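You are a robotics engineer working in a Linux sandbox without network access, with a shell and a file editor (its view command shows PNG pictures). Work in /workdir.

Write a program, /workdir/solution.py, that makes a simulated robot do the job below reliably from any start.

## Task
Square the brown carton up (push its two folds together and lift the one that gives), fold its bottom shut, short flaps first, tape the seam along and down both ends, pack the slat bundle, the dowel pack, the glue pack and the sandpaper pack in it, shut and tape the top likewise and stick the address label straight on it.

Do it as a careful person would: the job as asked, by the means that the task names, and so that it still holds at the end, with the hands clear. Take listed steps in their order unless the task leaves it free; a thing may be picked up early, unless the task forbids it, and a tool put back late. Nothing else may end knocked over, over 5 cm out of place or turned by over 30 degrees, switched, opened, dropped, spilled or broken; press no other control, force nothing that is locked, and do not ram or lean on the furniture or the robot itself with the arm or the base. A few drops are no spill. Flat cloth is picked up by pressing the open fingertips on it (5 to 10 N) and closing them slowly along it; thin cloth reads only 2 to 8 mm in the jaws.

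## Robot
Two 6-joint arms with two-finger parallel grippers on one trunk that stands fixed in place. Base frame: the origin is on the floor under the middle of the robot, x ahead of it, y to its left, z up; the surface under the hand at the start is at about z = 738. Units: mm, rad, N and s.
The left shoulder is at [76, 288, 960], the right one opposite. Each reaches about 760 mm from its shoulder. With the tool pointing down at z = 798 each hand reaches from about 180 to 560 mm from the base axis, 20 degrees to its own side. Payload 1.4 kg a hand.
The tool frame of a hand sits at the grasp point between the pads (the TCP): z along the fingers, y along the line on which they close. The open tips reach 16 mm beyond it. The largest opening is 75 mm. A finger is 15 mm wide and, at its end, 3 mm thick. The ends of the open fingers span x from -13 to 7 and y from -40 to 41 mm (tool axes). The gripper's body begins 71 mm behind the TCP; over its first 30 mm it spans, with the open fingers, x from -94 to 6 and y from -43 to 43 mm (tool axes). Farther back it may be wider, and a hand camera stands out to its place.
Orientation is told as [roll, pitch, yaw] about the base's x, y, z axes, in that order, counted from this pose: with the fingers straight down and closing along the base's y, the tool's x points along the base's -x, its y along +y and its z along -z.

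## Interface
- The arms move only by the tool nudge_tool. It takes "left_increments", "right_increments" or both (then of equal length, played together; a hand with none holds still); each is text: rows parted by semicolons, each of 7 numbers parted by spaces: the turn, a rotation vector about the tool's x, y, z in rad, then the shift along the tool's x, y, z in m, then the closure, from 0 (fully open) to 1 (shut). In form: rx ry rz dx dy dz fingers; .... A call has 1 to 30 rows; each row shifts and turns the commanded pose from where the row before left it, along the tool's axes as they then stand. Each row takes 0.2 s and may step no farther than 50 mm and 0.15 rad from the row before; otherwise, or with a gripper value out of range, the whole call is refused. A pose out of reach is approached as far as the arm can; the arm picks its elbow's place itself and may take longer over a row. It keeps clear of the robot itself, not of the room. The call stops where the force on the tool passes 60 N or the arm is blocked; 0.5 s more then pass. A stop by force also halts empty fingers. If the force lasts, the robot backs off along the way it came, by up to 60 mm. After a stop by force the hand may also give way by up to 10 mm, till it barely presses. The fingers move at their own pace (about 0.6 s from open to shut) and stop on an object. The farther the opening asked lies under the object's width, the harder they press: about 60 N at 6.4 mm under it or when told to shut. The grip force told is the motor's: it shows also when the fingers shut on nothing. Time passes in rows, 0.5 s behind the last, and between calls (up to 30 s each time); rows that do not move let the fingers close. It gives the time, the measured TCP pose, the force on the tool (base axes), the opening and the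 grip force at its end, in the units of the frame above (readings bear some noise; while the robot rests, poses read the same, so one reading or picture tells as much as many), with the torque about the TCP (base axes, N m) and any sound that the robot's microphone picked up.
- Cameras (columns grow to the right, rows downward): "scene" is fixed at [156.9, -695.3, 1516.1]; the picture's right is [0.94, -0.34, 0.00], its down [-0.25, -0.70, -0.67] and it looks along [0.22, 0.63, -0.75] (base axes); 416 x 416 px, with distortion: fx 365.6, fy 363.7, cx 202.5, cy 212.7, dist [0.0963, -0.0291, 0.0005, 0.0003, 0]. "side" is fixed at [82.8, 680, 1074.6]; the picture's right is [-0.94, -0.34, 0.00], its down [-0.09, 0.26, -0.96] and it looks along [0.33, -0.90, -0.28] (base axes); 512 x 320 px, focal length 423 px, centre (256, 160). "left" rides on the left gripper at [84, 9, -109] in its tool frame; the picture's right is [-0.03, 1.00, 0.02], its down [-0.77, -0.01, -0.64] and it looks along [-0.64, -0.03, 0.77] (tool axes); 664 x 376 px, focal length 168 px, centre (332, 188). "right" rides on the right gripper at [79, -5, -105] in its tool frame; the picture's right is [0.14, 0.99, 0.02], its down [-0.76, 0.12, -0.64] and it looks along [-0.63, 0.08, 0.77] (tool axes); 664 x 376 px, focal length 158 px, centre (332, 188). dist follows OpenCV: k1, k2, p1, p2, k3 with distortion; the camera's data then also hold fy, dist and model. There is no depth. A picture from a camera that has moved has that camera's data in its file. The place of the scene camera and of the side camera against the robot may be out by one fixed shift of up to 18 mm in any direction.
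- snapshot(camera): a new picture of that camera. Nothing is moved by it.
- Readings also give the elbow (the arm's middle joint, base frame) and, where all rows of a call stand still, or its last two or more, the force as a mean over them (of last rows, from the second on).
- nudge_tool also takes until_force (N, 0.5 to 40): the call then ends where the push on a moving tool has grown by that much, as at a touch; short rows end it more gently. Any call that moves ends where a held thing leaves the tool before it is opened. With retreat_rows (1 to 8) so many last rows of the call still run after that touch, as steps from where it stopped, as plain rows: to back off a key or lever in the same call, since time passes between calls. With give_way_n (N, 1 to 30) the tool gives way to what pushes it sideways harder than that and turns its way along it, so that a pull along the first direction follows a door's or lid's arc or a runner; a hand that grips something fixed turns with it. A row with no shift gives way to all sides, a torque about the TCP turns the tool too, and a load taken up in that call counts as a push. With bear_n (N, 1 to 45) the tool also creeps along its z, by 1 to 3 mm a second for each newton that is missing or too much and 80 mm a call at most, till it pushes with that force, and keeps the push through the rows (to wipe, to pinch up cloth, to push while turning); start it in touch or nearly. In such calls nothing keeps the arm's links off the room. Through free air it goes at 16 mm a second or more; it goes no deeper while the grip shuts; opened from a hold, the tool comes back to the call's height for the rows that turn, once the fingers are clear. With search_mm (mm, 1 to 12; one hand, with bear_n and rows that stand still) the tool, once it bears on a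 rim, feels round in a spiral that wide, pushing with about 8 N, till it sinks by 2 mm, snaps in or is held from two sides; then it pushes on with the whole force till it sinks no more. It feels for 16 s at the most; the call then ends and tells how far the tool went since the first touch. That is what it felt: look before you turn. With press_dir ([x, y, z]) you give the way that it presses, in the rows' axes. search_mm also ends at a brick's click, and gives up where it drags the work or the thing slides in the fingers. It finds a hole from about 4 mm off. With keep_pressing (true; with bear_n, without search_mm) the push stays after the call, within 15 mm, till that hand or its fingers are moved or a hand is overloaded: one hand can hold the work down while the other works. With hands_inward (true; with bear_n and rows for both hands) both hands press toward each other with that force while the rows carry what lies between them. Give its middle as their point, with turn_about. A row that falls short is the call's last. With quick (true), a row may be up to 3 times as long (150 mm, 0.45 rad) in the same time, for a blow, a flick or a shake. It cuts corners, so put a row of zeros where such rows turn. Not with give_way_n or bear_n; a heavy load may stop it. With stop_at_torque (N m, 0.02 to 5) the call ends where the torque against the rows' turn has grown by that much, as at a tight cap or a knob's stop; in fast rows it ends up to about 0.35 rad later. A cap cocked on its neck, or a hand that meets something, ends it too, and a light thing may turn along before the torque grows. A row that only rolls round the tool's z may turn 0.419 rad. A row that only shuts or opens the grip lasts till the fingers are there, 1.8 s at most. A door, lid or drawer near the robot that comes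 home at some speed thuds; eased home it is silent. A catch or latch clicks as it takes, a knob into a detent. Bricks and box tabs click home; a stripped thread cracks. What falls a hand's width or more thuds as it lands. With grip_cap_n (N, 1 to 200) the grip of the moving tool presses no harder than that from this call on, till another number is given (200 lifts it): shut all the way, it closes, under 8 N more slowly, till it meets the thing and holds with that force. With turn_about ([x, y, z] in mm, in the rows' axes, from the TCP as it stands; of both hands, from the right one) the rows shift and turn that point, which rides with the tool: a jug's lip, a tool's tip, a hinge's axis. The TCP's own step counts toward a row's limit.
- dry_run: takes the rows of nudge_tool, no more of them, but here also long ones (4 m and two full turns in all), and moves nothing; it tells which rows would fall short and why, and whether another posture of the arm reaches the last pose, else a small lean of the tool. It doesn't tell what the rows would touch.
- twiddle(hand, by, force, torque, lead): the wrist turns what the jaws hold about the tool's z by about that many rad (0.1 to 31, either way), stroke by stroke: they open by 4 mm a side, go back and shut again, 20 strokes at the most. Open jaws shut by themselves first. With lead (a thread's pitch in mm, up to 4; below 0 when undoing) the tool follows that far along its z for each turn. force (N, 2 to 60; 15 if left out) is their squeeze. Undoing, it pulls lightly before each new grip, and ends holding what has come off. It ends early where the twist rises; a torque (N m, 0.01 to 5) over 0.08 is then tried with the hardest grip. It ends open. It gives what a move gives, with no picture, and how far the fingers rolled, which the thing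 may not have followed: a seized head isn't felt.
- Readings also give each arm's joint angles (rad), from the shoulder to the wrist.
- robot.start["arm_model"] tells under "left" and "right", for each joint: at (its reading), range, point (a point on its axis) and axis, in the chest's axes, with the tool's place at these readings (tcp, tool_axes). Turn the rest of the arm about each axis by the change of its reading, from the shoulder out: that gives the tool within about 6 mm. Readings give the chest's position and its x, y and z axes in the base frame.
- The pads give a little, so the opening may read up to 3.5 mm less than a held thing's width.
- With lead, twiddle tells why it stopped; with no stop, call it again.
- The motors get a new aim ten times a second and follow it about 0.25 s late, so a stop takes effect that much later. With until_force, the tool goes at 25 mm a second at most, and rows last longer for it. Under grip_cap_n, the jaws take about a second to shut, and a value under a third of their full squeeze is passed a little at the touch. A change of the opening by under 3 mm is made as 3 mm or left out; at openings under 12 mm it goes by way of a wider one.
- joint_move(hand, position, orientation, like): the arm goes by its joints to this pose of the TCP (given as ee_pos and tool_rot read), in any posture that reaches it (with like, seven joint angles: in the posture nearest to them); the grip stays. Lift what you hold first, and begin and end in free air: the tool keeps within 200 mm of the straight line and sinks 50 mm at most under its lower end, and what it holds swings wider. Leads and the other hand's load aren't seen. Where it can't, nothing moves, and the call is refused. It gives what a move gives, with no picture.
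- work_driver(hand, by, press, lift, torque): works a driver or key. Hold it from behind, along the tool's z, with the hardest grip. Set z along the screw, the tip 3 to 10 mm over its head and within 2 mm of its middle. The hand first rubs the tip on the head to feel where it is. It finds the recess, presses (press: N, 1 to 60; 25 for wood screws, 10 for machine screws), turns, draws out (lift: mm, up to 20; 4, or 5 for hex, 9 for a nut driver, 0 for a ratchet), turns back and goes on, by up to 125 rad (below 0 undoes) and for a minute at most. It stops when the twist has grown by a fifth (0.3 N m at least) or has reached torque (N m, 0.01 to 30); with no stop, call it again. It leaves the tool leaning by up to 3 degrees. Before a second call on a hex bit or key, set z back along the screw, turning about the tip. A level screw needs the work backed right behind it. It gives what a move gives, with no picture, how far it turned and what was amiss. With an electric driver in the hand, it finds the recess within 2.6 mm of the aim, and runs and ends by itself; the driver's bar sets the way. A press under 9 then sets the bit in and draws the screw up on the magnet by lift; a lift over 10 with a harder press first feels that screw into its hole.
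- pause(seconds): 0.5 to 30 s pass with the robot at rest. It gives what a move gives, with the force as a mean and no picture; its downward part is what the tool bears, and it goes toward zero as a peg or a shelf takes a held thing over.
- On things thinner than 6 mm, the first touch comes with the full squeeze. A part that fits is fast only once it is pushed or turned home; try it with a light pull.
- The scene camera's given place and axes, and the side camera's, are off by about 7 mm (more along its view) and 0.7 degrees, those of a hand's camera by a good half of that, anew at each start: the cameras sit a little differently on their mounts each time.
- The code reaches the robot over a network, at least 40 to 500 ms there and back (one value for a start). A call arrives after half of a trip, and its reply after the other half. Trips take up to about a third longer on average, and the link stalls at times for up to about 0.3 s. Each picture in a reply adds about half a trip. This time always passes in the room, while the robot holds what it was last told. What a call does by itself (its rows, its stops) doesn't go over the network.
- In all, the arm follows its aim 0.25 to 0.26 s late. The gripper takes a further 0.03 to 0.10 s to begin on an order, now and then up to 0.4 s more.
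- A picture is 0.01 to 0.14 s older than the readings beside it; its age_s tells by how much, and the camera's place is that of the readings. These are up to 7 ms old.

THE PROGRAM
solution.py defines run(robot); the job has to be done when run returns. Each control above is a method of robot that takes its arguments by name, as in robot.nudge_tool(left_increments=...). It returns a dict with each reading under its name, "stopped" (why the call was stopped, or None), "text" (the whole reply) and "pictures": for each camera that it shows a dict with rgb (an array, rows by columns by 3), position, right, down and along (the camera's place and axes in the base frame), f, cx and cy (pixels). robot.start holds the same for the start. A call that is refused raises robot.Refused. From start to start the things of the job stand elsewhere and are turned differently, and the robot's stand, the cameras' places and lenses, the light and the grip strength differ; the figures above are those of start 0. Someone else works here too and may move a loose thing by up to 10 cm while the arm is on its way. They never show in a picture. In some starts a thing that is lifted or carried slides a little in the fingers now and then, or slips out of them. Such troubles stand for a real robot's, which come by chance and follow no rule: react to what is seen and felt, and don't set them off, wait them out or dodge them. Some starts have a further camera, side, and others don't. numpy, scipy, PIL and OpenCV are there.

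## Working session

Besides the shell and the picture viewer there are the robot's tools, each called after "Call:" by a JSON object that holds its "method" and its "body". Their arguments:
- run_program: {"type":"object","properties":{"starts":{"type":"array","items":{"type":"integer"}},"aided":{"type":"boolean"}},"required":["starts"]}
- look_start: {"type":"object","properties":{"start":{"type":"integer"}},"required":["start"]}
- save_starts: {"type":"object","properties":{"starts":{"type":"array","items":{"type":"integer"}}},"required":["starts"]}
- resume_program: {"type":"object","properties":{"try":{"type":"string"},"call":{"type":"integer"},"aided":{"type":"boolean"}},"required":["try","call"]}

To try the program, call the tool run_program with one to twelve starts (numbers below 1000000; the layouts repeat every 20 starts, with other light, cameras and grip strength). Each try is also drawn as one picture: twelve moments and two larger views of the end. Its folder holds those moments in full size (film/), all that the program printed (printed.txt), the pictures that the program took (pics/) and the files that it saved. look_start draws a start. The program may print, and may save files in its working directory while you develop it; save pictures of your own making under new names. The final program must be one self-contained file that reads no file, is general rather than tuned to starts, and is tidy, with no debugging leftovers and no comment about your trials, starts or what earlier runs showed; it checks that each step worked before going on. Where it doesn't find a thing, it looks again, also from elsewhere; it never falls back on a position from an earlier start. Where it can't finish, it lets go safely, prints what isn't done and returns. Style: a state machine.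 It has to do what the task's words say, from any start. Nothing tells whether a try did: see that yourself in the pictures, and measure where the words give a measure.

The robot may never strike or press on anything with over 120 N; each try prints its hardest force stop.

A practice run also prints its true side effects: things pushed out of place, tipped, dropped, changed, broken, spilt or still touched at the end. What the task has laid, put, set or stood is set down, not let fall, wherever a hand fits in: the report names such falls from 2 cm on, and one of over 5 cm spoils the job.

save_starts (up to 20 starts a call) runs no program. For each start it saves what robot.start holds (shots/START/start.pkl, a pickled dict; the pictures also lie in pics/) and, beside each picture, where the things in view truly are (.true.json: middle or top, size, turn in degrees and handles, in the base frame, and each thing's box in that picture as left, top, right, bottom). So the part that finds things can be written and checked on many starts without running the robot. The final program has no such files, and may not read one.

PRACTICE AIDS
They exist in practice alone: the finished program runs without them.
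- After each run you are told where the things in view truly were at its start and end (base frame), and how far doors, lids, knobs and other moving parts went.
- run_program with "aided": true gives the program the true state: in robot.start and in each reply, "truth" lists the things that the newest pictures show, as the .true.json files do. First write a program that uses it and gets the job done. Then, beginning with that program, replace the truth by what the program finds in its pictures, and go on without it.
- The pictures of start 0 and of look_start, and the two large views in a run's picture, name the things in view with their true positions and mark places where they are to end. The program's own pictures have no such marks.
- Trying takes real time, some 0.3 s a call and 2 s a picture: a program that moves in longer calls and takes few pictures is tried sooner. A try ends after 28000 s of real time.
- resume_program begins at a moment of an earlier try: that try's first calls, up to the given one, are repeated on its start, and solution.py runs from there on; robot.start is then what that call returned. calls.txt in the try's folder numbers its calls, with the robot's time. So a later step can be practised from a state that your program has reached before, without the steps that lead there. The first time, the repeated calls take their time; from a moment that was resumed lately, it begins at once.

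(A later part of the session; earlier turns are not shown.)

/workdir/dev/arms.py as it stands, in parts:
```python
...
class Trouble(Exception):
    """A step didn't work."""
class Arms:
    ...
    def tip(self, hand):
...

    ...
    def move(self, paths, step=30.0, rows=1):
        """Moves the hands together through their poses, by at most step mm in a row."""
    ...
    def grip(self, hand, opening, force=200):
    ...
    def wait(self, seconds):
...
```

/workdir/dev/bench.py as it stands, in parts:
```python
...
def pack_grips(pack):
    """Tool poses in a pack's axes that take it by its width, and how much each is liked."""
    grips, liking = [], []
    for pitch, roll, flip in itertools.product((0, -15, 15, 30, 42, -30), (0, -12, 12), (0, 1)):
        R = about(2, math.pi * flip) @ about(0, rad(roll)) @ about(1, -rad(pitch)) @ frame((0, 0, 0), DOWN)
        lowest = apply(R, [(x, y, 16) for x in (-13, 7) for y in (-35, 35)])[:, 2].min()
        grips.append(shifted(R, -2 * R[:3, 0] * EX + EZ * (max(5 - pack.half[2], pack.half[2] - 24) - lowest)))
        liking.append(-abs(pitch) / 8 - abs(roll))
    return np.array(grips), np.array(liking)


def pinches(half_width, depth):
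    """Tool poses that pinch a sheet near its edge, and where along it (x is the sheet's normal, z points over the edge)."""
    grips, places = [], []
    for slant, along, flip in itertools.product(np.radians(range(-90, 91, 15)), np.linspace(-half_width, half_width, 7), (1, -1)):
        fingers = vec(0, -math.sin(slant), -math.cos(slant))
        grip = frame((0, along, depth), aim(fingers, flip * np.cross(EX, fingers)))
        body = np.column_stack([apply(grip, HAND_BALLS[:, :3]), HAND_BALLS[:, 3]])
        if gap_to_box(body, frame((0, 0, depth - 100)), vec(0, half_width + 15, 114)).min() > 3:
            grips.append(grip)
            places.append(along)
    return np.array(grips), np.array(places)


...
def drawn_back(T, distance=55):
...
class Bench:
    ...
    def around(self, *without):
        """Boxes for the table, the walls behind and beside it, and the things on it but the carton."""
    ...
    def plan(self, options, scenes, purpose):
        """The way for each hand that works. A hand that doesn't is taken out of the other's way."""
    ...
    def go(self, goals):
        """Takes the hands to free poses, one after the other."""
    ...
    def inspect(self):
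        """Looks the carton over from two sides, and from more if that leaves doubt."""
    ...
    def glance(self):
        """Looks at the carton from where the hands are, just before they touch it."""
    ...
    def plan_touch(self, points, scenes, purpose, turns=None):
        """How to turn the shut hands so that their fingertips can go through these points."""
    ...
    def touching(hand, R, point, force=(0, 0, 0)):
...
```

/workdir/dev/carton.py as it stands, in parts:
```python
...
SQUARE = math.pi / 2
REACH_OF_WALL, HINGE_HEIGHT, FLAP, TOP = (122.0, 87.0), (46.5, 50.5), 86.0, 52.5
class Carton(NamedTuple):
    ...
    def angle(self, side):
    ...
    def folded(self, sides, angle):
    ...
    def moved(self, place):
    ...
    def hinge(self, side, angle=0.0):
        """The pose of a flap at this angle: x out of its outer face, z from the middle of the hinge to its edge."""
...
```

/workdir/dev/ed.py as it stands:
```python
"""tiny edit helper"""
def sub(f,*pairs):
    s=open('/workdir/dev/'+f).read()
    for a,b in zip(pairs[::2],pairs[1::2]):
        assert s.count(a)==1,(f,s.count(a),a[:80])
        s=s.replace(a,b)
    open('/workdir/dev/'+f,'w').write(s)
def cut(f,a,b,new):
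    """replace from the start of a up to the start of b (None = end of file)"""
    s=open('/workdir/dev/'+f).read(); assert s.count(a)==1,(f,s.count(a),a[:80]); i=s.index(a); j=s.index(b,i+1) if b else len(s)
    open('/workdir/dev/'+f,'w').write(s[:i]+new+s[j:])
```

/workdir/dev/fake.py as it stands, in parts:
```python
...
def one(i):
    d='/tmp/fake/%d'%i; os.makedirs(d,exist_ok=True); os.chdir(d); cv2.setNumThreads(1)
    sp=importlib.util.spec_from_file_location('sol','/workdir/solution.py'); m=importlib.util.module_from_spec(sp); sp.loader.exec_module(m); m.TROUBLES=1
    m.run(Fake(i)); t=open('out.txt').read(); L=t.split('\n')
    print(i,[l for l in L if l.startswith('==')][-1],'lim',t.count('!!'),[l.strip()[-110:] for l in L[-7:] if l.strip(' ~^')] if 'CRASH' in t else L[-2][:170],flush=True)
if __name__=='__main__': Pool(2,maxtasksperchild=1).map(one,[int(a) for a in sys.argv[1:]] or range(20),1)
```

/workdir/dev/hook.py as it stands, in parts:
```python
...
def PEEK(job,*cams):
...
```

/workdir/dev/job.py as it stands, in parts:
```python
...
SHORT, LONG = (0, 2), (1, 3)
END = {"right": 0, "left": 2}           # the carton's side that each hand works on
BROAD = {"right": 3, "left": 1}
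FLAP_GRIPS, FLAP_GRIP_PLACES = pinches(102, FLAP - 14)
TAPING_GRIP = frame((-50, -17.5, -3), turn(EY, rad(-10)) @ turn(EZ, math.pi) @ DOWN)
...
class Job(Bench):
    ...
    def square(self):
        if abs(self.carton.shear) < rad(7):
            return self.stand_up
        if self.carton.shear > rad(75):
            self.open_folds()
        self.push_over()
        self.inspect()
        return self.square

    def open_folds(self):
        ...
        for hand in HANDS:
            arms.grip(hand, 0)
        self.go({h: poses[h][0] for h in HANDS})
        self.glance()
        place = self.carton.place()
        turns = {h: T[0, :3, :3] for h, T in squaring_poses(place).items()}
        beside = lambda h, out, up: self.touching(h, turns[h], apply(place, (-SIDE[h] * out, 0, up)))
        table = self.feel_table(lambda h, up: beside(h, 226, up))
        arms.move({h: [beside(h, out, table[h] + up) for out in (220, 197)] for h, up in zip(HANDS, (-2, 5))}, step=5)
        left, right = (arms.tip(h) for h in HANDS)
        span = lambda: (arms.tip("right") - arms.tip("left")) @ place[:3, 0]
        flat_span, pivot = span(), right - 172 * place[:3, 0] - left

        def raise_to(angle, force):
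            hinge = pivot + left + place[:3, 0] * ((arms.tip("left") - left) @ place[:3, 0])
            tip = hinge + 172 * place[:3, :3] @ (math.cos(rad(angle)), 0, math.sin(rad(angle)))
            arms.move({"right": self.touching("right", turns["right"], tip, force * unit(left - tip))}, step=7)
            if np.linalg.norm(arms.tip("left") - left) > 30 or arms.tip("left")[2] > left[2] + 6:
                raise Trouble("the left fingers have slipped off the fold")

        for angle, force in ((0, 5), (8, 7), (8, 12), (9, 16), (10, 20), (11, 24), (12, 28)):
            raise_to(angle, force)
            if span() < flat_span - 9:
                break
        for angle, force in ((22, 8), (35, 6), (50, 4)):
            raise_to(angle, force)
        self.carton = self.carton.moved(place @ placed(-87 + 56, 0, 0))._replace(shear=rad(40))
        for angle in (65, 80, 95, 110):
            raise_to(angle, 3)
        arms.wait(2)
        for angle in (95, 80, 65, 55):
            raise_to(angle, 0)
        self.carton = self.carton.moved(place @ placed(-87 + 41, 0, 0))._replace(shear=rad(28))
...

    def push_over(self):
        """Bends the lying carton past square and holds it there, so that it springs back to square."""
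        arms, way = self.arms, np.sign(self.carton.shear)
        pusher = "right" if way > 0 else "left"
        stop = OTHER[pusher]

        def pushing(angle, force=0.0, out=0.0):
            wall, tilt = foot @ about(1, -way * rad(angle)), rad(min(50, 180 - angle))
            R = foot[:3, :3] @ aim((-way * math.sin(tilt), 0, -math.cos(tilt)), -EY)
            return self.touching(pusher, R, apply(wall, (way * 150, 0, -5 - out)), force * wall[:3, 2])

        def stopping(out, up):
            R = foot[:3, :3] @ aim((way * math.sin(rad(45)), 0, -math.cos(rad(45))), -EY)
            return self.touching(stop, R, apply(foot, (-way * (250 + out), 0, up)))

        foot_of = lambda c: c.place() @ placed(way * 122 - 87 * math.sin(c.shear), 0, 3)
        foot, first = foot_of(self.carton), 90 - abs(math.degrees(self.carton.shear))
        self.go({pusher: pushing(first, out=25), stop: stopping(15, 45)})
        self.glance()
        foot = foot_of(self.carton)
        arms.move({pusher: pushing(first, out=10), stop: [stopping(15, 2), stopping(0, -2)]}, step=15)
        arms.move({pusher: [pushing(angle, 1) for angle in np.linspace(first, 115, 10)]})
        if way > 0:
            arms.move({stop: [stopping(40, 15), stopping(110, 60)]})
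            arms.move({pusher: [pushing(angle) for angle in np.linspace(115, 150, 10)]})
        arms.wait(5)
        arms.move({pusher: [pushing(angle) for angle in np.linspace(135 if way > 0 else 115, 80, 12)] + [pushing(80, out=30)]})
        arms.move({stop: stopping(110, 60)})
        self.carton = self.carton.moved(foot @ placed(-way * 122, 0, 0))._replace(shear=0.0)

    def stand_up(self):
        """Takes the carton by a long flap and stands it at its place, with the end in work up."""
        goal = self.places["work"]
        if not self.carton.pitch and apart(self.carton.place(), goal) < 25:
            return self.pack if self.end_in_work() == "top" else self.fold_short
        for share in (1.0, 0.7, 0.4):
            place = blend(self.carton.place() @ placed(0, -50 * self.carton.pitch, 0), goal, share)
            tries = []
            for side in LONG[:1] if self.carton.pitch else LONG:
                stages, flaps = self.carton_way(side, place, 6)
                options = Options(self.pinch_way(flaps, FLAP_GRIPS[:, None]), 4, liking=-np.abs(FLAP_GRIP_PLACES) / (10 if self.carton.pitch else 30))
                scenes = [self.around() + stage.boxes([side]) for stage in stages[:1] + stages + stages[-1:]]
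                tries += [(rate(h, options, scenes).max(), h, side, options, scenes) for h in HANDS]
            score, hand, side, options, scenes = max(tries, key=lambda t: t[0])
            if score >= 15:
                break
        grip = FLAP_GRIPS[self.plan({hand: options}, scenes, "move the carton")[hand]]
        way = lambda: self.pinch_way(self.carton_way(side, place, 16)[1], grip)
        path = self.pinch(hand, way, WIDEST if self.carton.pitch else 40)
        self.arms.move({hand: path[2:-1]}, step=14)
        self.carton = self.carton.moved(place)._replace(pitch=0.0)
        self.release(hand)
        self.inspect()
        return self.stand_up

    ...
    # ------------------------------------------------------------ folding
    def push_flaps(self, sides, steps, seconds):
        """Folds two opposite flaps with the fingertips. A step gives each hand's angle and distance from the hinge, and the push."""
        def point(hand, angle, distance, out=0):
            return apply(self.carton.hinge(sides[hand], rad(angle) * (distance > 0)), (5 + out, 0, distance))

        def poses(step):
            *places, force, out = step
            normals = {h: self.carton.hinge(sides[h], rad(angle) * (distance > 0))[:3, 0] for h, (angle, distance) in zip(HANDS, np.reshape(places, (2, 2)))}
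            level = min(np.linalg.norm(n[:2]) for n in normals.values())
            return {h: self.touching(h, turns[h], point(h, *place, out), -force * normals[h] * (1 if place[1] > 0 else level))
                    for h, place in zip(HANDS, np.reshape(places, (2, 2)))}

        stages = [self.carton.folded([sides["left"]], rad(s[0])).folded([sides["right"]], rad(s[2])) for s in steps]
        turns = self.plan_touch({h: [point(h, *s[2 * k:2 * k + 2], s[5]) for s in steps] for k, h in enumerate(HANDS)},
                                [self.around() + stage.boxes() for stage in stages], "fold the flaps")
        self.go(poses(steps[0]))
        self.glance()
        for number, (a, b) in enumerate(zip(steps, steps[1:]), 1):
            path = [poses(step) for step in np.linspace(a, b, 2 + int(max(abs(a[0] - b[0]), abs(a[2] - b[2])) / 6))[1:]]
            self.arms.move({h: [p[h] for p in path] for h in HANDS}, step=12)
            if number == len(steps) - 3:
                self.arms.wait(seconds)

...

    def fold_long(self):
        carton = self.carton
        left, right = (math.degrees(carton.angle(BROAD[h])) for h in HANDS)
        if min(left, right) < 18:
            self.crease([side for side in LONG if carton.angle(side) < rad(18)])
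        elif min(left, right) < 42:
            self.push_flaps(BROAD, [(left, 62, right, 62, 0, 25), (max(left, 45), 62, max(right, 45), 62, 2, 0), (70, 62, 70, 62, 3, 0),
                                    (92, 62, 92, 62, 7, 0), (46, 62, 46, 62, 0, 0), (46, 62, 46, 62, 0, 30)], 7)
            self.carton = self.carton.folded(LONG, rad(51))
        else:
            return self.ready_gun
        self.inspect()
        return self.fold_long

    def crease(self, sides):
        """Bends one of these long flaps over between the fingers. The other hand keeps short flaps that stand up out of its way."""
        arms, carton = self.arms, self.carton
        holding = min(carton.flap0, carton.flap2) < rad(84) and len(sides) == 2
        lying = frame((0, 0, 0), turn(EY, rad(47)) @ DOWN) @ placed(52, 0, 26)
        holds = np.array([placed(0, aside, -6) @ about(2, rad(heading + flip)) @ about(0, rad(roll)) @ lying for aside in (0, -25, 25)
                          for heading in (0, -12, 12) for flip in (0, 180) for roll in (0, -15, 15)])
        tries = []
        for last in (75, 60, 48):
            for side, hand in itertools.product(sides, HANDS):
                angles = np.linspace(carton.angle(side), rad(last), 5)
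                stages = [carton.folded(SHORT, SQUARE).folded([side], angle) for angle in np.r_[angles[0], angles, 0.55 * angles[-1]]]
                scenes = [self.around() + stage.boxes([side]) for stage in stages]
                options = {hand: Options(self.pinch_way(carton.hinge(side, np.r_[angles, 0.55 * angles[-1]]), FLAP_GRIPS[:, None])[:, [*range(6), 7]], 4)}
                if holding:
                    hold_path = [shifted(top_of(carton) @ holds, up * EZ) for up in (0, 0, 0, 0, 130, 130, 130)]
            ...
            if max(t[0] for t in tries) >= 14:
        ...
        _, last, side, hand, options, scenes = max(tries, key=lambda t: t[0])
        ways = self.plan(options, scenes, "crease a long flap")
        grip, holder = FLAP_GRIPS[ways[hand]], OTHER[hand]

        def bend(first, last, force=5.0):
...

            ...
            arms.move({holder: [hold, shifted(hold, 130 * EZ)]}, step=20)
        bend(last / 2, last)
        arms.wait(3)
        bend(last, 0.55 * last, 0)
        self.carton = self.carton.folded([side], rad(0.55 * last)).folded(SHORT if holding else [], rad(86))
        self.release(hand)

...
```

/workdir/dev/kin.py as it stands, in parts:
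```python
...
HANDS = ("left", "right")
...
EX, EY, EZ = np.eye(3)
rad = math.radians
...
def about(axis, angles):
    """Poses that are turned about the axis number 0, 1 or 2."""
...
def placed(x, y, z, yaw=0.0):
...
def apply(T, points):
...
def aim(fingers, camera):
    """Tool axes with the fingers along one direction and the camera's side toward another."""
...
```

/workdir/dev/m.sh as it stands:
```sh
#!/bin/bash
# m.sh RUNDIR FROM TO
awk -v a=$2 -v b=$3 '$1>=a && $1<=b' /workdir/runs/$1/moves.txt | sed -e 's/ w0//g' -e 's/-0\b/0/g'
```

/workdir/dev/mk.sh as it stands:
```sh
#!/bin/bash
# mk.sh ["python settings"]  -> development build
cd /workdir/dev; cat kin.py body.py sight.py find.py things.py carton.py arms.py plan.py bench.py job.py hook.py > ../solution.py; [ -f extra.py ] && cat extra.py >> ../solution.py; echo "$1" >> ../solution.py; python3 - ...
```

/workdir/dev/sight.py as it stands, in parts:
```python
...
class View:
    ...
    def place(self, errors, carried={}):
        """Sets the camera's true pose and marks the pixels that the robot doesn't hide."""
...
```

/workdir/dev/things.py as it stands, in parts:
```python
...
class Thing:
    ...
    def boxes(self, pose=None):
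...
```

```bash
cd /workdir; dev/m.sh 056_start20 153 168; echo; dev/m.sh 056_start21 77 90;echo; dev/m.sh 056_start21 114 124; echo; dev/m.sh 056_start22 115 128; echo;  dev/m.sh 056_start22 152 164
```

```text
153 l [318 210 4] e[-1 0 13] F[-1 5 5] | r [321 -243 5] e[-1 -1 14] F[-1 -4 7]
154 l [317 209 5] e[-1 -1 3] F[0 1 0] | r [320 -243 6] e[-1 -1 3] F[2 -1 0]
155 l [320 188 3] e[1 7 1] F[0 6 2] | r [324 -221 9] e[3 -8 -2] F[1 -4 0]
156 l [321 189 3] e[2 8 1] F[0 6 3] | r [323 -221 10] e[4 -13 -8] F[-1 -3 -1]
157 l [321 189 3] e[2 8 1] F[0 8 5] | r [323 -220 30] e[5 -18 -15] F[-1 -6 0]
158 l [321 189 3] e[2 8 1] F[0 9 6] | r [322 -219 31] e[7 -29 -22] F[1 -10 0]
159 l [322 191 3] e[3 10 1] F[-1 9 5] | r [320 -214 37] e[8 -33 -25] F[0 -11 0]
160 l [322 196 3] e[4 15 0] F[0 15 9] | r [320 -209 43] e[11 -37 -29] F[1 -17 2]
161 l [323 199 3] e[4 18 0] F[-1 15 10] | r [320 -204 50] e[13 -44 -31] F[0 -20 4]
162 l [324 203 2] e[5 22 0] F[-2 17 10] | r [320 -196 58] e[15 -46 -32] F[0 -24 6]
163 l [323 199 2] e[4 18 0] F[0 10 5] | r [323 -195 74] e[5 -18 -9] F[1 -10 1]
164 l [323 197 3] e[4 16 0] F[0 8 6] | r [322 -180 103] e[2 -12 -9] F[1 -4 0]
165 l [323 197 3] e[4 16 0] F[-1 8 7] | r [320 -152 135] e[-1 -8 -7] F[0 -2 0]
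166 l [323 197 3] e[4 16 0] F[-1 7 5] | r [321 -114 161] e[-1 -5 -3] F[1 -2 0]
167 l [323 197 3] e[4 16 0] F[-1 8 5] | r [320 -72 174] e[-2 -5 -2] F[0 -3 0]
168 l [323 197 3] e[4 16 0] F[-1 8 7] | r [319 -28 178] e[-2 -5 1] F[1 -1 1]

77 l [376 250 7] e[2 2 16] F[-1 -1 6] | r [412 -203 6] e[1 -1 15] F[-3 -2 4]
78 l [375 251 7] e[1 2 2] F[2 0 2] | r [411 -203 7] e[0 -1 2] F[0 1 1]
79 l [380 229 7] e[3 9 1] F[0 5 2] | r [411 -179 9] e[2 -6 -2] F[1 -1 -1]
80 l [380 229 6] e[3 9 1] F[0 6 1] | r [412 -179 9] e[5 -15 -9] F[-1 -4 1]
81 l [380 229 6] e[3 9 1] F[1 6 3] | r [411 -178 28] e[7 -21 -15] F[1 -6 0]
82 l [381 231 6] e[4 12 1] F[-1 9 5] | r [411 -176 30] e[12 -33 -22] F[1 -9 -1]
83 l [382 237 6] e[5 18 1] F[-1 12 6] | r [409 -169 34] e[14 -39 -27] F[2 -11 1]
84 l [385 245 6] e[8 26 0] F[-1 15 9] | r [408 -161 37] e[18 -47 -32] F[2 -14 -1]
85 r [390 -107 65] e[5 -10 -14] F[1 1 0]
86 r [398 -130 78] e[-3 0 -4] F[-1 0 0]
87 r [402 -135 108] e[-2 0 -4] F[0 0 -1]
88 r [405 -118 139] e[3 -6 -2] F[-1 -3 0]
89 r [400 -79 160] e[-1 -2 -3] F[2 -1 -1]
90 r [405 -49 186] e[8 -15 11] F[0 -10 7]

114 l [356 265 7] e[2 1 16] F[0 1 7] | r [400 -186 6] e[0 0 15] F[-1 -4 6]
115 l [355 265 8] e[1 1 3] F[0 0 -1] | r [399 -186 7] e[-1 0 3] F[0 -2 1]
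116 l [358 244 7] e[1 10 1] F[-1 7 3] | r [399 -164 10] e[2 -6 -2] F[1 -3 0]
117 l [358 244 7] e[1 10 1] F[-1 6 1] | r [398 -164 12] e[4 -15 -7] F[0 -5 0]
118 l [358 244 7] e[1 10 1] F[0 6 3] | r [396 -163 29] e[4 -21 -16] F[0 -6 -1]
119 l [359 246 7] e[1 12 1] F[1 8 6] | r [395 -159 32] e[9 -31 -21] F[1 -8 0]
120 l [360 252 7] e[3 17 0] F[-1 11 5] | r [394 -153 36] e[13 -36 -25] F[2 -12 1]
121 l [364 260 6] e[7 26 0] F[-2 13 7] | r [394 -143 44] e[17 -41 -27] F[1 -16 2]
122 l [368 268 6] e[11 34 0] F[-2 17 10] | r [394 -131 52] e[23 -47 -27] F[2 -20 3]
123 l [368 263 6] e[11 29 0] F[0 8 5] | r [396 -133 71] e[9 -24 -12] F[1 -10 1]
124 l [367 262 6] e[10 28 0] F[-1 9 5] | r [393 -117 104] e[5 -16 -8] F[1 -5 2]

115 l [376 285 3] e[1 2 12] F[-2 3 6] | r [425 -169 0] e[3 -3 9] F[-2 -2 4]
116 l [376 285 4] e[1 1 3] F[0 2 2] | r [425 -169 1] e[2 -3 2] F[0 -2 3]
117 l [382 263 3] e[3 9 1] F[-1 6 2] | r [421 -144 2] e[2 -7 -4] F[0 -1 0]
118 l [381 263 2] e[3 9 1] F[0 4 3] | r [423 -144 2] e[7 -16 -9] F[0 -4 0]
119 l [381 263 2] e[3 9 1] F[0 4 4] | r [420 -143 20] e[6 -21 -16] F[-1 -5 0]
120 l [381 265 2] e[3 11 1] F[0 7 5] | r [419 -141 22] e[11 -33 -23] F[0 -7 0]
121 l [382 271 2] e[4 17 1] F[-2 10 7] | r [417 -133 28] e[14 -39 -26] F[2 -12 0]
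122 l [384 277 3] e[5 23 1] F[-2 8 6] | r [418 -126 32] e[20 -47 -31] F[3 -12 -3]
123 l [384 278 2] e[6 23 1] F[0 9 5] | r [396 -71 66] e[4 -8 -6] F[2 -2 -1]
124 l [384 278 2] e[6 23 1] F[-1 9 7] | r [408 -99 69] e[-2 -3 -6] F[-1 0 -1]
125 l [384 278 2] e[6 23 1] F[-2 10 6] | r [412 -91 98] e[2 -7 -6] F[1 0 -1]
126 l [384 278 2] e[6 23 1] F[-1 11 6] | r [413 -68 130] e[3 -7 -4] F[-2 -2 0]
127 l [384 278 2] e[6 23 0] F[-2 11 7] | r [420 -49 162] e[14 -22 6] F[1 -11 5]
128 l [384 277 2] e[6 23 0] F[-2 11 6] | r [411 1 180] e[9 -15 12] F[1 -8 5]

152 l [370 300 3] e[-1 1 12] F[-2 2 4] | r [415 -153 0] e[2 -3 9] F[-2 -2 3]
153 l [370 300 3] e[0 1 3] F[1 1 1] | r [415 -153 1] e[3 -3 3] F[0 0 1]
154 l [376 280 3] e[3 9 2] F[2 5 2] | r [413 -128 3] e[3 -6 -3] F[0 -2 0]
155 l [376 280 3] e[3 9 2] F[-1 4 2] | r [414 -127 2] e[6 -15 -9] F[0 -3 0]
156 l [376 280 3] e[3 9 2] F[0 5 3] | r [413 -126 22] e[7 -21 -15] F[1 -3 0]
157 l [376 280 3] e[3 9 2] F[1 5 3] | r [413 -126 22] e[13 -34 -23] F[1 -10 0]
158 l [376 288 2] e[3 17 1] F[-1 10 7] | r [411 -118 28] e[15 -36 -27] F[1 -10 1]
159 l [377 294 3] e[4 23 1] F[-1 10 7] | r [405 -94 41] e[15 -30 -23] F[1 -6 2]
160 l [377 294 3] e[4 23 1] F[-1 10 7] | r [402 -85 68] e[0 -4 -8] F[0 0 -1]
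161 l [377 294 3] e[4 23 1] F[-1 9 6] | r [406 -78 97] e[3 -8 -8] F[0 -2 -1]
162 l [377 294 3] e[4 23 1] F[0 10 6] | r [405 -53 127] e[3 -8 -8] F[0 -1 0]
163 l [377 294 2] e[4 23 1] F[-2 11 6] | r [414 -32 163] e[14 -21 7] F[0 -11 5]
164 l [377 293 2] e[4 22 1] F[-1 9 5] | r [403 17 181] e[8 -14 13] F[2 -8 5]
```

```bash
cd /workdir; dev/m.sh 056_start20 169 190; echo;  dev/m.sh 056_start20 195 205; echo; dev/m.sh 056_start21 125 150 | sed 's/ | l.*//'; dev/m.sh 056_start21 170 177;  dev/m.sh 056_start22 57 62
```

```text
169 l [323 197 3] e[4 16 0] F[-1 8 5] | r [319 17 169] e[-1 -3 4] F[0 -2 0]
171 l [323 197 3] e[4 16 0] F[0 9 5] | r [321 -25 180] e[-2 0 -1] F[2 0 0]
172 l [323 197 3] e[4 16 0] F[-1 9 6] | r [322 -69 178] e[-1 0 0] F[1 0 0]
173 r [324 -113 168] e[1 -1 3] F[-1 1 0]
174 r [323 -150 151] e[0 -1 0] F[-2 1 0]
175 l [316 212 25] e[-2 0 -4] F[-1 0 0] | r [321 -180 172] e[-2 -1 -3] F[-2 1 0]
176 l [339 201 132] e[-2 0 -1] F[0 0 -1]
178 r [279 -191 199] e[1 0 0] F[1 -1 1]
180 l [324 212 49] e[0 0 1] F[0 0 1]
181 r [324 -177 97] e[2 -3 0] F[-1 0 0]
184 l [325 201 3] e[2 4 2] F[1 4 3] | r [322 -165 104] e[-1 -2 -2] F[0 -1 0]
185 r [321 1 143] e[-2 -5 2] F[-1 -1 1]
186 l [322 306 62] e[0 -1 -1] F[-1 -1 0]
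187 l [325 315 57] e[2 9 -6] F[0 4 -1] | r [324 69 102] e[1 -5 20] F[-2 -6 8]
189 r [323 -114 146] e[0 0 1] F[0 0 0]
190 l [322 313 59] e[0 6 -4] F[0 0 -1]

195 l [325 270 53] e[3 1 5] F[0 -1 1]
196 r [308 -67 140] e[-2 -2 0] F[1 0 0]
199 l [323 259 4] e[2 5 3] F[0 5 3] | r [307 -53 143] e[-3 -2 -1] F[0 0 0]
200 r [313 60 143] e[-2 -5 2] F[0 -1 0]
201 l [327 360 64] e[1 -4 1] F[0 -1 0]
202 r [320 132 114] e[3 1 32] F[-2 -6 7]
204 r [311 -56 145] e[1 1 0] F[-1 -1 0]
205 l [327 363 63] e[2 -1 0] F[0 0 0]

125 l [367 262 6] e[10 28 0] F[-1 8 6] | r [389 -87 139] e[2 -9 -4] F[0 -2 0]
126 l [367 262 6] e[10 28 0] F[-2 9 5] | r [385 -50 164] e[1 -7 -1] F[-1 -3 2]
127 l [368 261 6] e[10 27 0] F[-1 7 5] | r [380 -6 178] e[0 -4 2] F[0 -3 1]
128 l [368 258 7] e[11 23 0] F[-1 6 3] | r [375 35 179] e[-1 -6 4] F[-1 -1 0]
129 l [367 254 7] e[10 19 0] F[-1 4 1] | r [370 75 169] e[-1 -5 5] F[-1 -3 0]
131 r [378 29 181] e[-1 0 -1] F[2 1 1]
132 r [384 -18 181] e[-1 0 2] F[1 0 0]
133 r [388 -62 170] e[0 0 4] F[1 0 0]
134 r [393 -90 155] e[1 0 3] F[0 0 0]
135 l [351 265 30] e[-3 0 -2] F[0 -1 0] | r [392 -122 174] e[-2 -2 -2] F[1 0 -1]
136 l [392 258 132] e[-1 2 -1] F[1 1 0]
138 r [333 -137 201] e[2 0 2] F[0 0 0]
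140 l [349 268 52] e[1 2 4] F[-1 -1 1]
141 r [389 -119 100] e[-1 -2 2] F[1 0 0]
144 l [351 261 7] e[2 11 6] F[-2 6 6] | r [386 -107 106] e[-3 -2 -2] F[-1 0 0]
145 l [351 261 7] e[2 10 6] F[0 6 4] | r [368 57 141] e[-1 -6 0] F[2 -1 1]
146 l [338 359 63] e[2 -1 0] F[0 0 0]
147 r [366 119 89] e[4 -9 6] F[-2 -5 1]
149 r [385 -58 147] e[1 0 2] F[0 0 0]
150 l [336 364 61] e[0 4 -2] F[0 1 0]
170 r [333 1 199] e[-3 -1 1] F[0 1 0] w75
171 r [354 92 179] e[136 -84 -1] F[0 0 0] w75
172 r [214 175 182] e[-4 0 2] F[0 1 0] w75
175 r [221 227 178] e[-2 -3 5] F[0 -2 1] w75
176 r [222 230 184] e[-1 0 11] F[-1 0 3] w32
57 l [549 370 58] e[-2 1 -3] F[0 0 0] w67
58 l [470 284 64] e[-1 3 -1] F[0 -1 0] w67
60 l [471 283 16] e[1 2 6] F[0 1 1] w67
61 l [469 283 11] e[-1 1 1] F[-1 0 -1] w39
62 l [468 283 64] e[0 0 0] F[2 0 -1] w27
```

```bash
cd /workdir/dev; python3 - <<'E'
from ed import *
sub('job.py','zip(HANDS, (-2, 5))','zip(HANDS, (-2, 8))',
'''                raise Trouble("the left fingers have slipped off the fold")
''','''                raise Trouble("the left fingers have slipped off the fold")
            if angle == 22 and np.linalg.norm(arms.tip("right") - hinge) < 160:
                raise Trouble("the right fingers have slipped off the fold")
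''','((22, 8), (35, 6)','((22, 10), (35, 6)','abs(self.carton.shear) < rad(7)','abs(self.carton.shear) < rad(25)',
'FLAP_GRIPS, FLAP_GRIP_PLACES = pinches(102, FLAP - 14)','FLAP_GRIPS = [pinches(reach - 20, FLAP - 14) for reach in REACH_OF_WALL[::-1]] * 2',
'''FLAP_GRIPS[:, None]), 4, liking=-np.abs(FLAP_GRIP_PLACES) / (10''','''FLAP_GRIPS[side][:, None]), 4, liking=-np.abs(FLAP_GRIPS[side][:, 1, 3]) / (10''',
'grip = FLAP_GRIPS[self.plan(','grip = FLAP_GRIPS[side][self.plan(',
'''FLAP_GRIPS[:, None])[:, [*range(6), 7]], 4)}''','''FLAP_GRIPS[side][:, None])[:, [*range(6), 7]], 4)}''',
'grip, holder = FLAP_GRIPS[ways[hand]]','grip, holder = FLAP_GRIPS[side][ways[hand]]',
'holding = min(carton.flap0, carton.flap2) < rad(84) and len(sides) == 2','holding = min(carton.flap0, carton.flap2) < rad(84) and tuple(sides) == LONG',
'stages = [carton.folded(SHORT, SQUARE).folded([side], angle)','stages = [carton.folded(SHORT if side in LONG else [], SQUARE).folded([side], angle)',
'"crease a long flap"','"crease a flap"','one of these long flaps over','one of these flaps over')
sub('bench.py','''    grips, places = [], []
    for slant''','''    grips = []
    for slant''','''            places.append(along)
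    return np.array(grips), np.array(places)''','''    return np.array(grips)''',', and where along it (x is',' (x is')
cut('job.py','    def push_over(self):','    def stand_up','''    def push_over(self):
        """Takes the lying carton's upper fold between open fingers, and holds it far past square so that it springs back to square."""
        arms = self.arms
        foot_of = lambda carton: carton.place() @ placed(122 - 87 * math.sin(carton.shear), 0, 3)
        tilted = lambda tilt: foot[:3, :3] @ aim((math.sin(rad(tilt)), 0, -math.cos(rad(tilt))), -EY)

        def straddling(angle, force=0.0):
            lower_tip = apply(foot @ about(1, -rad(angle)), (172 - 29 / math.sin(rad(angle)), 0, -3))
            return self.touching("right", tilted(-35), lower_tip + foot[:3, :3] @ (-20, 0, 14), -force * EZ)

        stopping = lambda out, up: self.touching("left", tilted(48), apply(foot, (-248 - out, 0, up)))
        foot, first = foot_of(self.carton), max(90 - math.degrees(self.carton.shear), 45)
        arms.grip("left", 0)
        arms.grip("right", 50)
        self.go({"right": drawn_back(straddling(first), 60), "left": stopping(20, 45)})
        self.glance()
        foot = foot_of(self.carton)
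        arms.move({"left": [stopping(15, 4), stopping(0, -1)]}, step=15)
        arms.move({"right": [drawn_back(straddling(first), 60)] + [straddling(angle) for angle in np.linspace(first, 116, 10)]
                   + [straddling(116, 7)]}, step=15)
        arms.move({"left": [stopping(40, 15), stopping(130, 55)]}, step=20)
        arms.move({"right": [straddling(angle, 7) for angle in np.linspace(116, 137, 5)]})
        arms.wait(7)
        arms.move({"right": [straddling(angle) for angle in np.linspace(135, 80, 12)] + [drawn_back(straddling(80), 60)]})
        self.carton = self.carton.moved(foot @ placed(-107, 0, 0))._replace(shear=rad(10))

''')
cut('job.py','    def push_flaps(self','    def fold_long','''    def push_flaps(self, sides, steps):
        """Folds two opposite flaps with the fingertips. A step gives the least angle, the distance from the hinge and the flap, and the push."""
        def angle_of(hand, angle):
            return max(rad(angle), self.carton.angle(sides[hand]) if angle < steps[-3][0] else 0)

        def point(hand, angle, distance, out):
            return apply(self.carton.hinge(sides[hand], angle_of(hand, angle)), (5 + out, 0, distance))

        def poses(step):
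            return {h: self.touching(h, turns[h], point(h, *step[:3]), -step[3] * self.carton.hinge(sides[h], angle_of(h, step[0]))[:3, 0])
                    for h in HANDS}

        stages = [self.carton.folded([sides["left"]], angle_of("left", s[0])).folded([sides["right"]], angle_of("right", s[0])) for s in steps]
        turns = self.plan_touch({h: [point(h, *step[:3]) for step in steps] for h in HANDS},
                                [self.around() + stage.boxes() for stage in stages], "fold the flaps")
        self.go(poses(steps[0]))
        self.glance()
        for a, b in zip(steps, steps[1:]):
            path = [poses(step) for step in np.linspace(a, b, 2 + int(abs(a[0] - b[0]) / 6))[1:]]
            self.arms.move({h: [p[h] for p in path] for h in HANDS}, step=12)
            if b is steps[-3]:
                self.arms.wait(7)
                PEEK(self)

    def fold_short(self):
        carton = self.carton
        deepest, wanted, near = (106, 50, 60) if self.packed else (152, 78, 44)
        if min(carton.flap0, carton.flap2) > rad(wanted) or max(carton.flap1, carton.flap3) > rad(20):
            return self.fold_long
        if min(carton.flap0, carton.flap2) < rad(18):
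            self.crease([side for side in SHORT if carton.angle(side) < rad(18)])
        else:
            rest = 0.6 * deepest
            self.push_flaps(END, [(25, 55, 22, 0), (70, 50, 0, 2), (deepest, near, 0, 5), (rest - 10, 50, 0, 0), (rest - 10, 50, 30, 0)])
            self.carton = self.carton.folded(SHORT, rad(rest))
        self.inspect()
        return self.stand_up

''')
cut('job.py','            self.push_flaps(BROAD','            self.carton = self.carton.folded(LONG','''            self.push_flaps(BROAD, [(20, 62, 25, 0), (45, 62, 0, 2), (70, 62, 0, 3), (92, 62, 0, 7), (46, 62, 0, 0), (46, 62, 30, 0)])
''')
sub('job.py','''        bend(last / 2, last)
        arms.wait(3)
''','''        bend(last / 2, last)
        arms.wait(3)
        PEEK(self)
''')
E
./mk.sh "STOP=('ready_gun',0); TROUBLES=3"; python3 fake.py 3 4 5 6; grep -A40 fold_short /tmp/fake/4/out.txt | grep plan
```

```text
4 == square call 61 t 0 cpu 3 lim 0 TROUBLE 68 square the right fingers have slipped off the fold 29 ['open_folds', 'raise_to']
3 == square call 65 t 0 cpu 4 lim 0 TROUBLE 73 square the right fingers have slipped off the fold 28 ['open_folds', 'raise_to']
6 == square call 65 t 0 cpu 3 lim 0 TROUBLE 73 square the right fingers have slipped off the fold 42 ['open_folds', 'raise_to']
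5 == ready_gun call 182 t 0 cpu 12 lim 0 STOP ready_gun
```

```bash
cd /workdir/dev; python3 - <<'E'
from ed import *
sub('fake.py','m.TROUBLES=1\n','''m.TROUBLES=1
    lean=m.leaning; m.leaning=lambda h,T,*a,**k:T if sys._getframe(2).f_code.co_name=='raise_to' else lean(h,T,*a,**k)
''')
E
python3 fake.py 3 4 5 6; grep -A40 fold_short /tmp/fake/4/out.txt | grep plan; grep -h '!!' /tmp/fake/[3456]/out.txt
```

```text
4 == ready_gun call 185 t 0 cpu 7 lim 0 STOP ready_gun
3 == stand_up call 104 t 0 cpu 4 lim 0 TROUBLE 114 stand_up the right arm finds no free way 19 ['inspect', 'views_of', 'take_view', 'travel']
6 == ready_gun call 197 t 0 cpu 8 lim 0 STOP ready_gun
5 == ready_gun call 188 t 0 cpu 12 lim 0 STOP ready_gun
   111 plan crease a flap 26 r az15 tilt30 cam[-8 -2 -5]
   126 plan crease a flap 22 r az15 tilt45 cam[-7 -2 -7]
   138 plan fold the flaps 13 l az-36 tilt20 cam[-4 9 -3] r az36 tilt20 cam[-6 -7 -3]
   150 plan crease a flap 26 l az-65 tilt75 cam[-1 2 -10]
   162 plan crease a flap 19 l az-65 tilt75 cam[-1 2 -10]
   174 plan fold the flaps 27 l az-86 tilt60 cam[-10 1 -2] r az14 tilt60 cam[-5 -1 -9]
```

```bash
cd /workdir/dev; tail -6 /tmp/fake/3/out.txt; sed -n 75,175p sight.py
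```

```text
== square call 104 t 0 cpu 4
== stand_up call 104 t 0 cpu 4
   104 plan move the carton 19 l az-23 tilt66 cam[3 9 -2]
     why right [338 -68 913] az108 tilt65 cam[-8 1 6] q [0.23, 0.62, 1.8, 0.88, 0.44, 0.59] m 0.41 self 80 box 13 ball 12 gap -14 other 221
     why right [429 -149 1080] az76 tilt64 cam[-7 4 5] q [-0.04, 0.25, 1.64, 0.86, 0.49, 1.08] m 0.45 self 80 box 15 ball 7 gap 43 other 222
TROUBLE 114 stand_up the right arm finds no free way 19 ['inspect', 'views_of', 'take_view', 'travel']
PLAN_STEP, PLAN_CORNER = 1.5, vec(100, -700)


def plan_points(pixels, height):
    """Places of pixels (column, row) of the plan, the table as seen from above."""
    xy = PLAN_CORNER + PLAN_STEP * pixels[..., ::-1]
    return np.concatenate([xy, np.full(xy.shape[:-1] + (1,), float(height))], -1)


def plan_of(view, height):
    """The view's brightness laid out on a level plane, and where that is sharp enough."""
    points = plan_points(np.stack(np.meshgrid(np.arange(934), np.arange(534)), -1), height)
    pixels = view.project(points)
    sharp = np.linalg.norm(points - view.pose[:3, 3], axis=-1) < 2.6 * (view.pose[2, 3] - height)
    return view.colours(pixels).mean(-1), view.shows(pixels) & sharp


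def match_marks(views, height, skip=()):
    """Pairs of plan pixels that show the same mark. It may stand above the plane, so its parallax isn't counted."""
    sift, found = cv2.SIFT_create(900, contrastThreshold=0.008, edgeThreshold=15), {}
    for i, view in enumerate(views):
        grey, seen = plan_of(view, height)
        image = np.uint8(np.clip(128 + 110 * (grey - cv2.blur(grey, (61, 61))), 0, 255))
        marks = sift.detect(image, cv2.erode(np.uint8(seen), np.ones((9, 9))))
        marks, looks = sift.compute(image, [cv2.KeyPoint(*p, size, 0, 0, octave) for p, size, octave in
                                            sorted({(k.pt, k.size, k.octave) for k in marks})])
        if len(marks) > 20:
            found[i] = np.float32([k.pt for k in marks]), np.sqrt(looks / (looks.sum(1, keepdims=True) + 1))
    for i, j in itertools.combinations(found, 2):
        unlike = np.sqrt(np.maximum(2 - 2 * found[i][1] @ found[j][1].T, 0)) + (cdist(found[i][0], found[j][0]) > 80)
        best, (first, second) = unlike.argmin(1), np.partition(unlike, 1, axis=1)[:, :2].T
        sure = (first < 0.78 * second) & (first < 0.5) & (unlike.argmin(0)[best] == np.arange(len(best)))
        a, b = found[i][0][sure], found[j][0][best[sure]]
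        warp, fits = cv2.findHomography(a, b, cv2.RANSAC, 4.0) if len(a) >= 15 else (None, None)
        if warp is not None and fits.sum() >= 12:
            near = np.linalg.norm(cv2.perspectiveTransform(a[None], warp)[0] - b, axis=1) < 16
            yield i, j, a[near], b[near], None


def match_grain(views, height, skip=()):
    """Pairs of plan pixels that show the same patch of the table's grain, weighted by how well it fixes each way."""
    plans, bare = [], ~covered(plan_points(np.stack(np.meshgrid(np.arange(934), np.arange(534)), -1), height), skip, 15)
    for view in views:
        grey, seen = plan_of(view, height)
        grain = cv2.GaussianBlur(grey, (0, 0), 1.0) - cv2.GaussianBlur(grey, (0, 0), 4.0)
        plain = cv2.erode(np.uint8(seen & bare & (np.abs(grain) < 0.075)), np.ones((33, 33)))
        plans.append((np.uint8(np.clip(128 + 1500 * grain, 0, 255)), plain[::22, ::22] > 0))
    for i, j in itertools.combinations(range(len(views)), 2):
        a = np.float32(22 * np.argwhere(plans[i][1] & plans[j][1])[:, ::-1]).copy()
        if len(a) < 5:
            continue
        b = cv2.calcOpticalFlowPyrLK(plans[i][0], plans[j][0], a, None, winSize=(29, 29), maxLevel=1)[0]
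        A, B = (np.float32([cv2.getRectSubPix(plans[k][0], (29, 29), p.tolist()) for p in points]) - 128
                for k, points in ((i, a), (j, np.clip(b, 0, (933, 533)))))
        alike = (A * B).sum((1, 2)) / np.sqrt((A * A).sum((1, 2)) * (B * B).sum((1, 2)) + 1)
        sure = (alike > 0.7) & (np.linalg.norm(b - a, axis=1) < 10)
        slopes = [np.stack(np.gradient(P[sure], axis=(1, 2)), -1) for P in (A, B)]
        shared = np.einsum("nrca,nrcb->nab", *slopes)
        strength, ways = np.linalg.eigh(shared + shared.transpose(0, 2, 1))
        weight = np.sqrt(np.clip(strength / (np.abs(strength[:, 1:]) + 1), 0, 1))
        yield i, j, a[sure], b[sure], weight[:, :, None] * ways.transpose(0, 2, 1)


def fit_errors(views, matches, errors, height, tolerances):
    """The errors and the table's height under which matched pixels meet; also the share of them that do."""
    pairs = np.array([(i, j) for i, j, a, _, _ in matches for _ in a])
    rays = [np.vstack([views[m[k]].rays(views[m[k]].project(plan_points(m[2 + k], height))) for m in matches]) for k in (0, 1)]
    weights = None if matches[0][4] is None else np.vstack([m[4] for m in matches])
    modes = {h: error_modes(h) for h in HANDS}
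    unpack = lambda x: {h: modes[h] @ part for h, part in zip(HANDS, np.split(x[:-1], 2))}

    def misses(x):
        poses = np.array([view.pose_with(unpack(x)) for view in views])[pairs.T]
        ways = np.einsum("knab,knb->kna", poses[..., :3, :3], rays)
        slants, drops = ways[..., :2] / ways[..., 2:], height + 10 * x[-1] - poses[..., 2, 3:]
        hits = poses[..., :2, 3] + drops * slants
        miss, parallax = hits[0] - hits[1], slants[1] - slants[0]
        spread = np.linalg.norm(parallax, axis=1) + 1e-6
        blur = np.sqrt((drops[..., 0] ** 2 * (1 + (slants ** 2).sum(-1)) ** 1.5).mean(0)) / 300
        if weights is None:
            return (miss[:, 0] * parallax[:, 1] - miss[:, 1] * parallax[:, 0]) / spread / blur
        return (np.einsum("nab,nb->na", weights, miss) / blur[:, None]).ravel()

    x = np.r_[np.ravel([np.linalg.solve(modes[h], errors[h]) for h in HANDS]), 0.0]
    for tolerance in tolerances:
        miss = misses(x)
        trust = 1 / (1 + (miss / tolerance) ** 2) / (4 * tolerance)
        J = np.column_stack([(misses(x + 1e-3 * e) - miss) * trust / 1e-3 for e in np.eye(len(x))])
        J[:, -1] *= weights is not None
        x -= np.linalg.solve(J.T @ J + np.eye(len(x)), J.T @ (miss * trust) + x)
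    return unpack(x), height + 10 * x[-1], np.mean(np.abs(misses(x)) < 1.0)


def calibrate(views, errors, height, match, tolerances, skip=()):
    """Improves the joints' and cameras' errors and the table's height from overlapping views of the table."""
    matches, share = [m for m in match([view.place(errors) for view in views], height, skip) if len(m[2])], 0.0
    if matches:
        errors, height, share = fit_errors(views, matches, errors, height, tolerances)
    for view in views:
        view.place(errors)
    return errors, height, share
```

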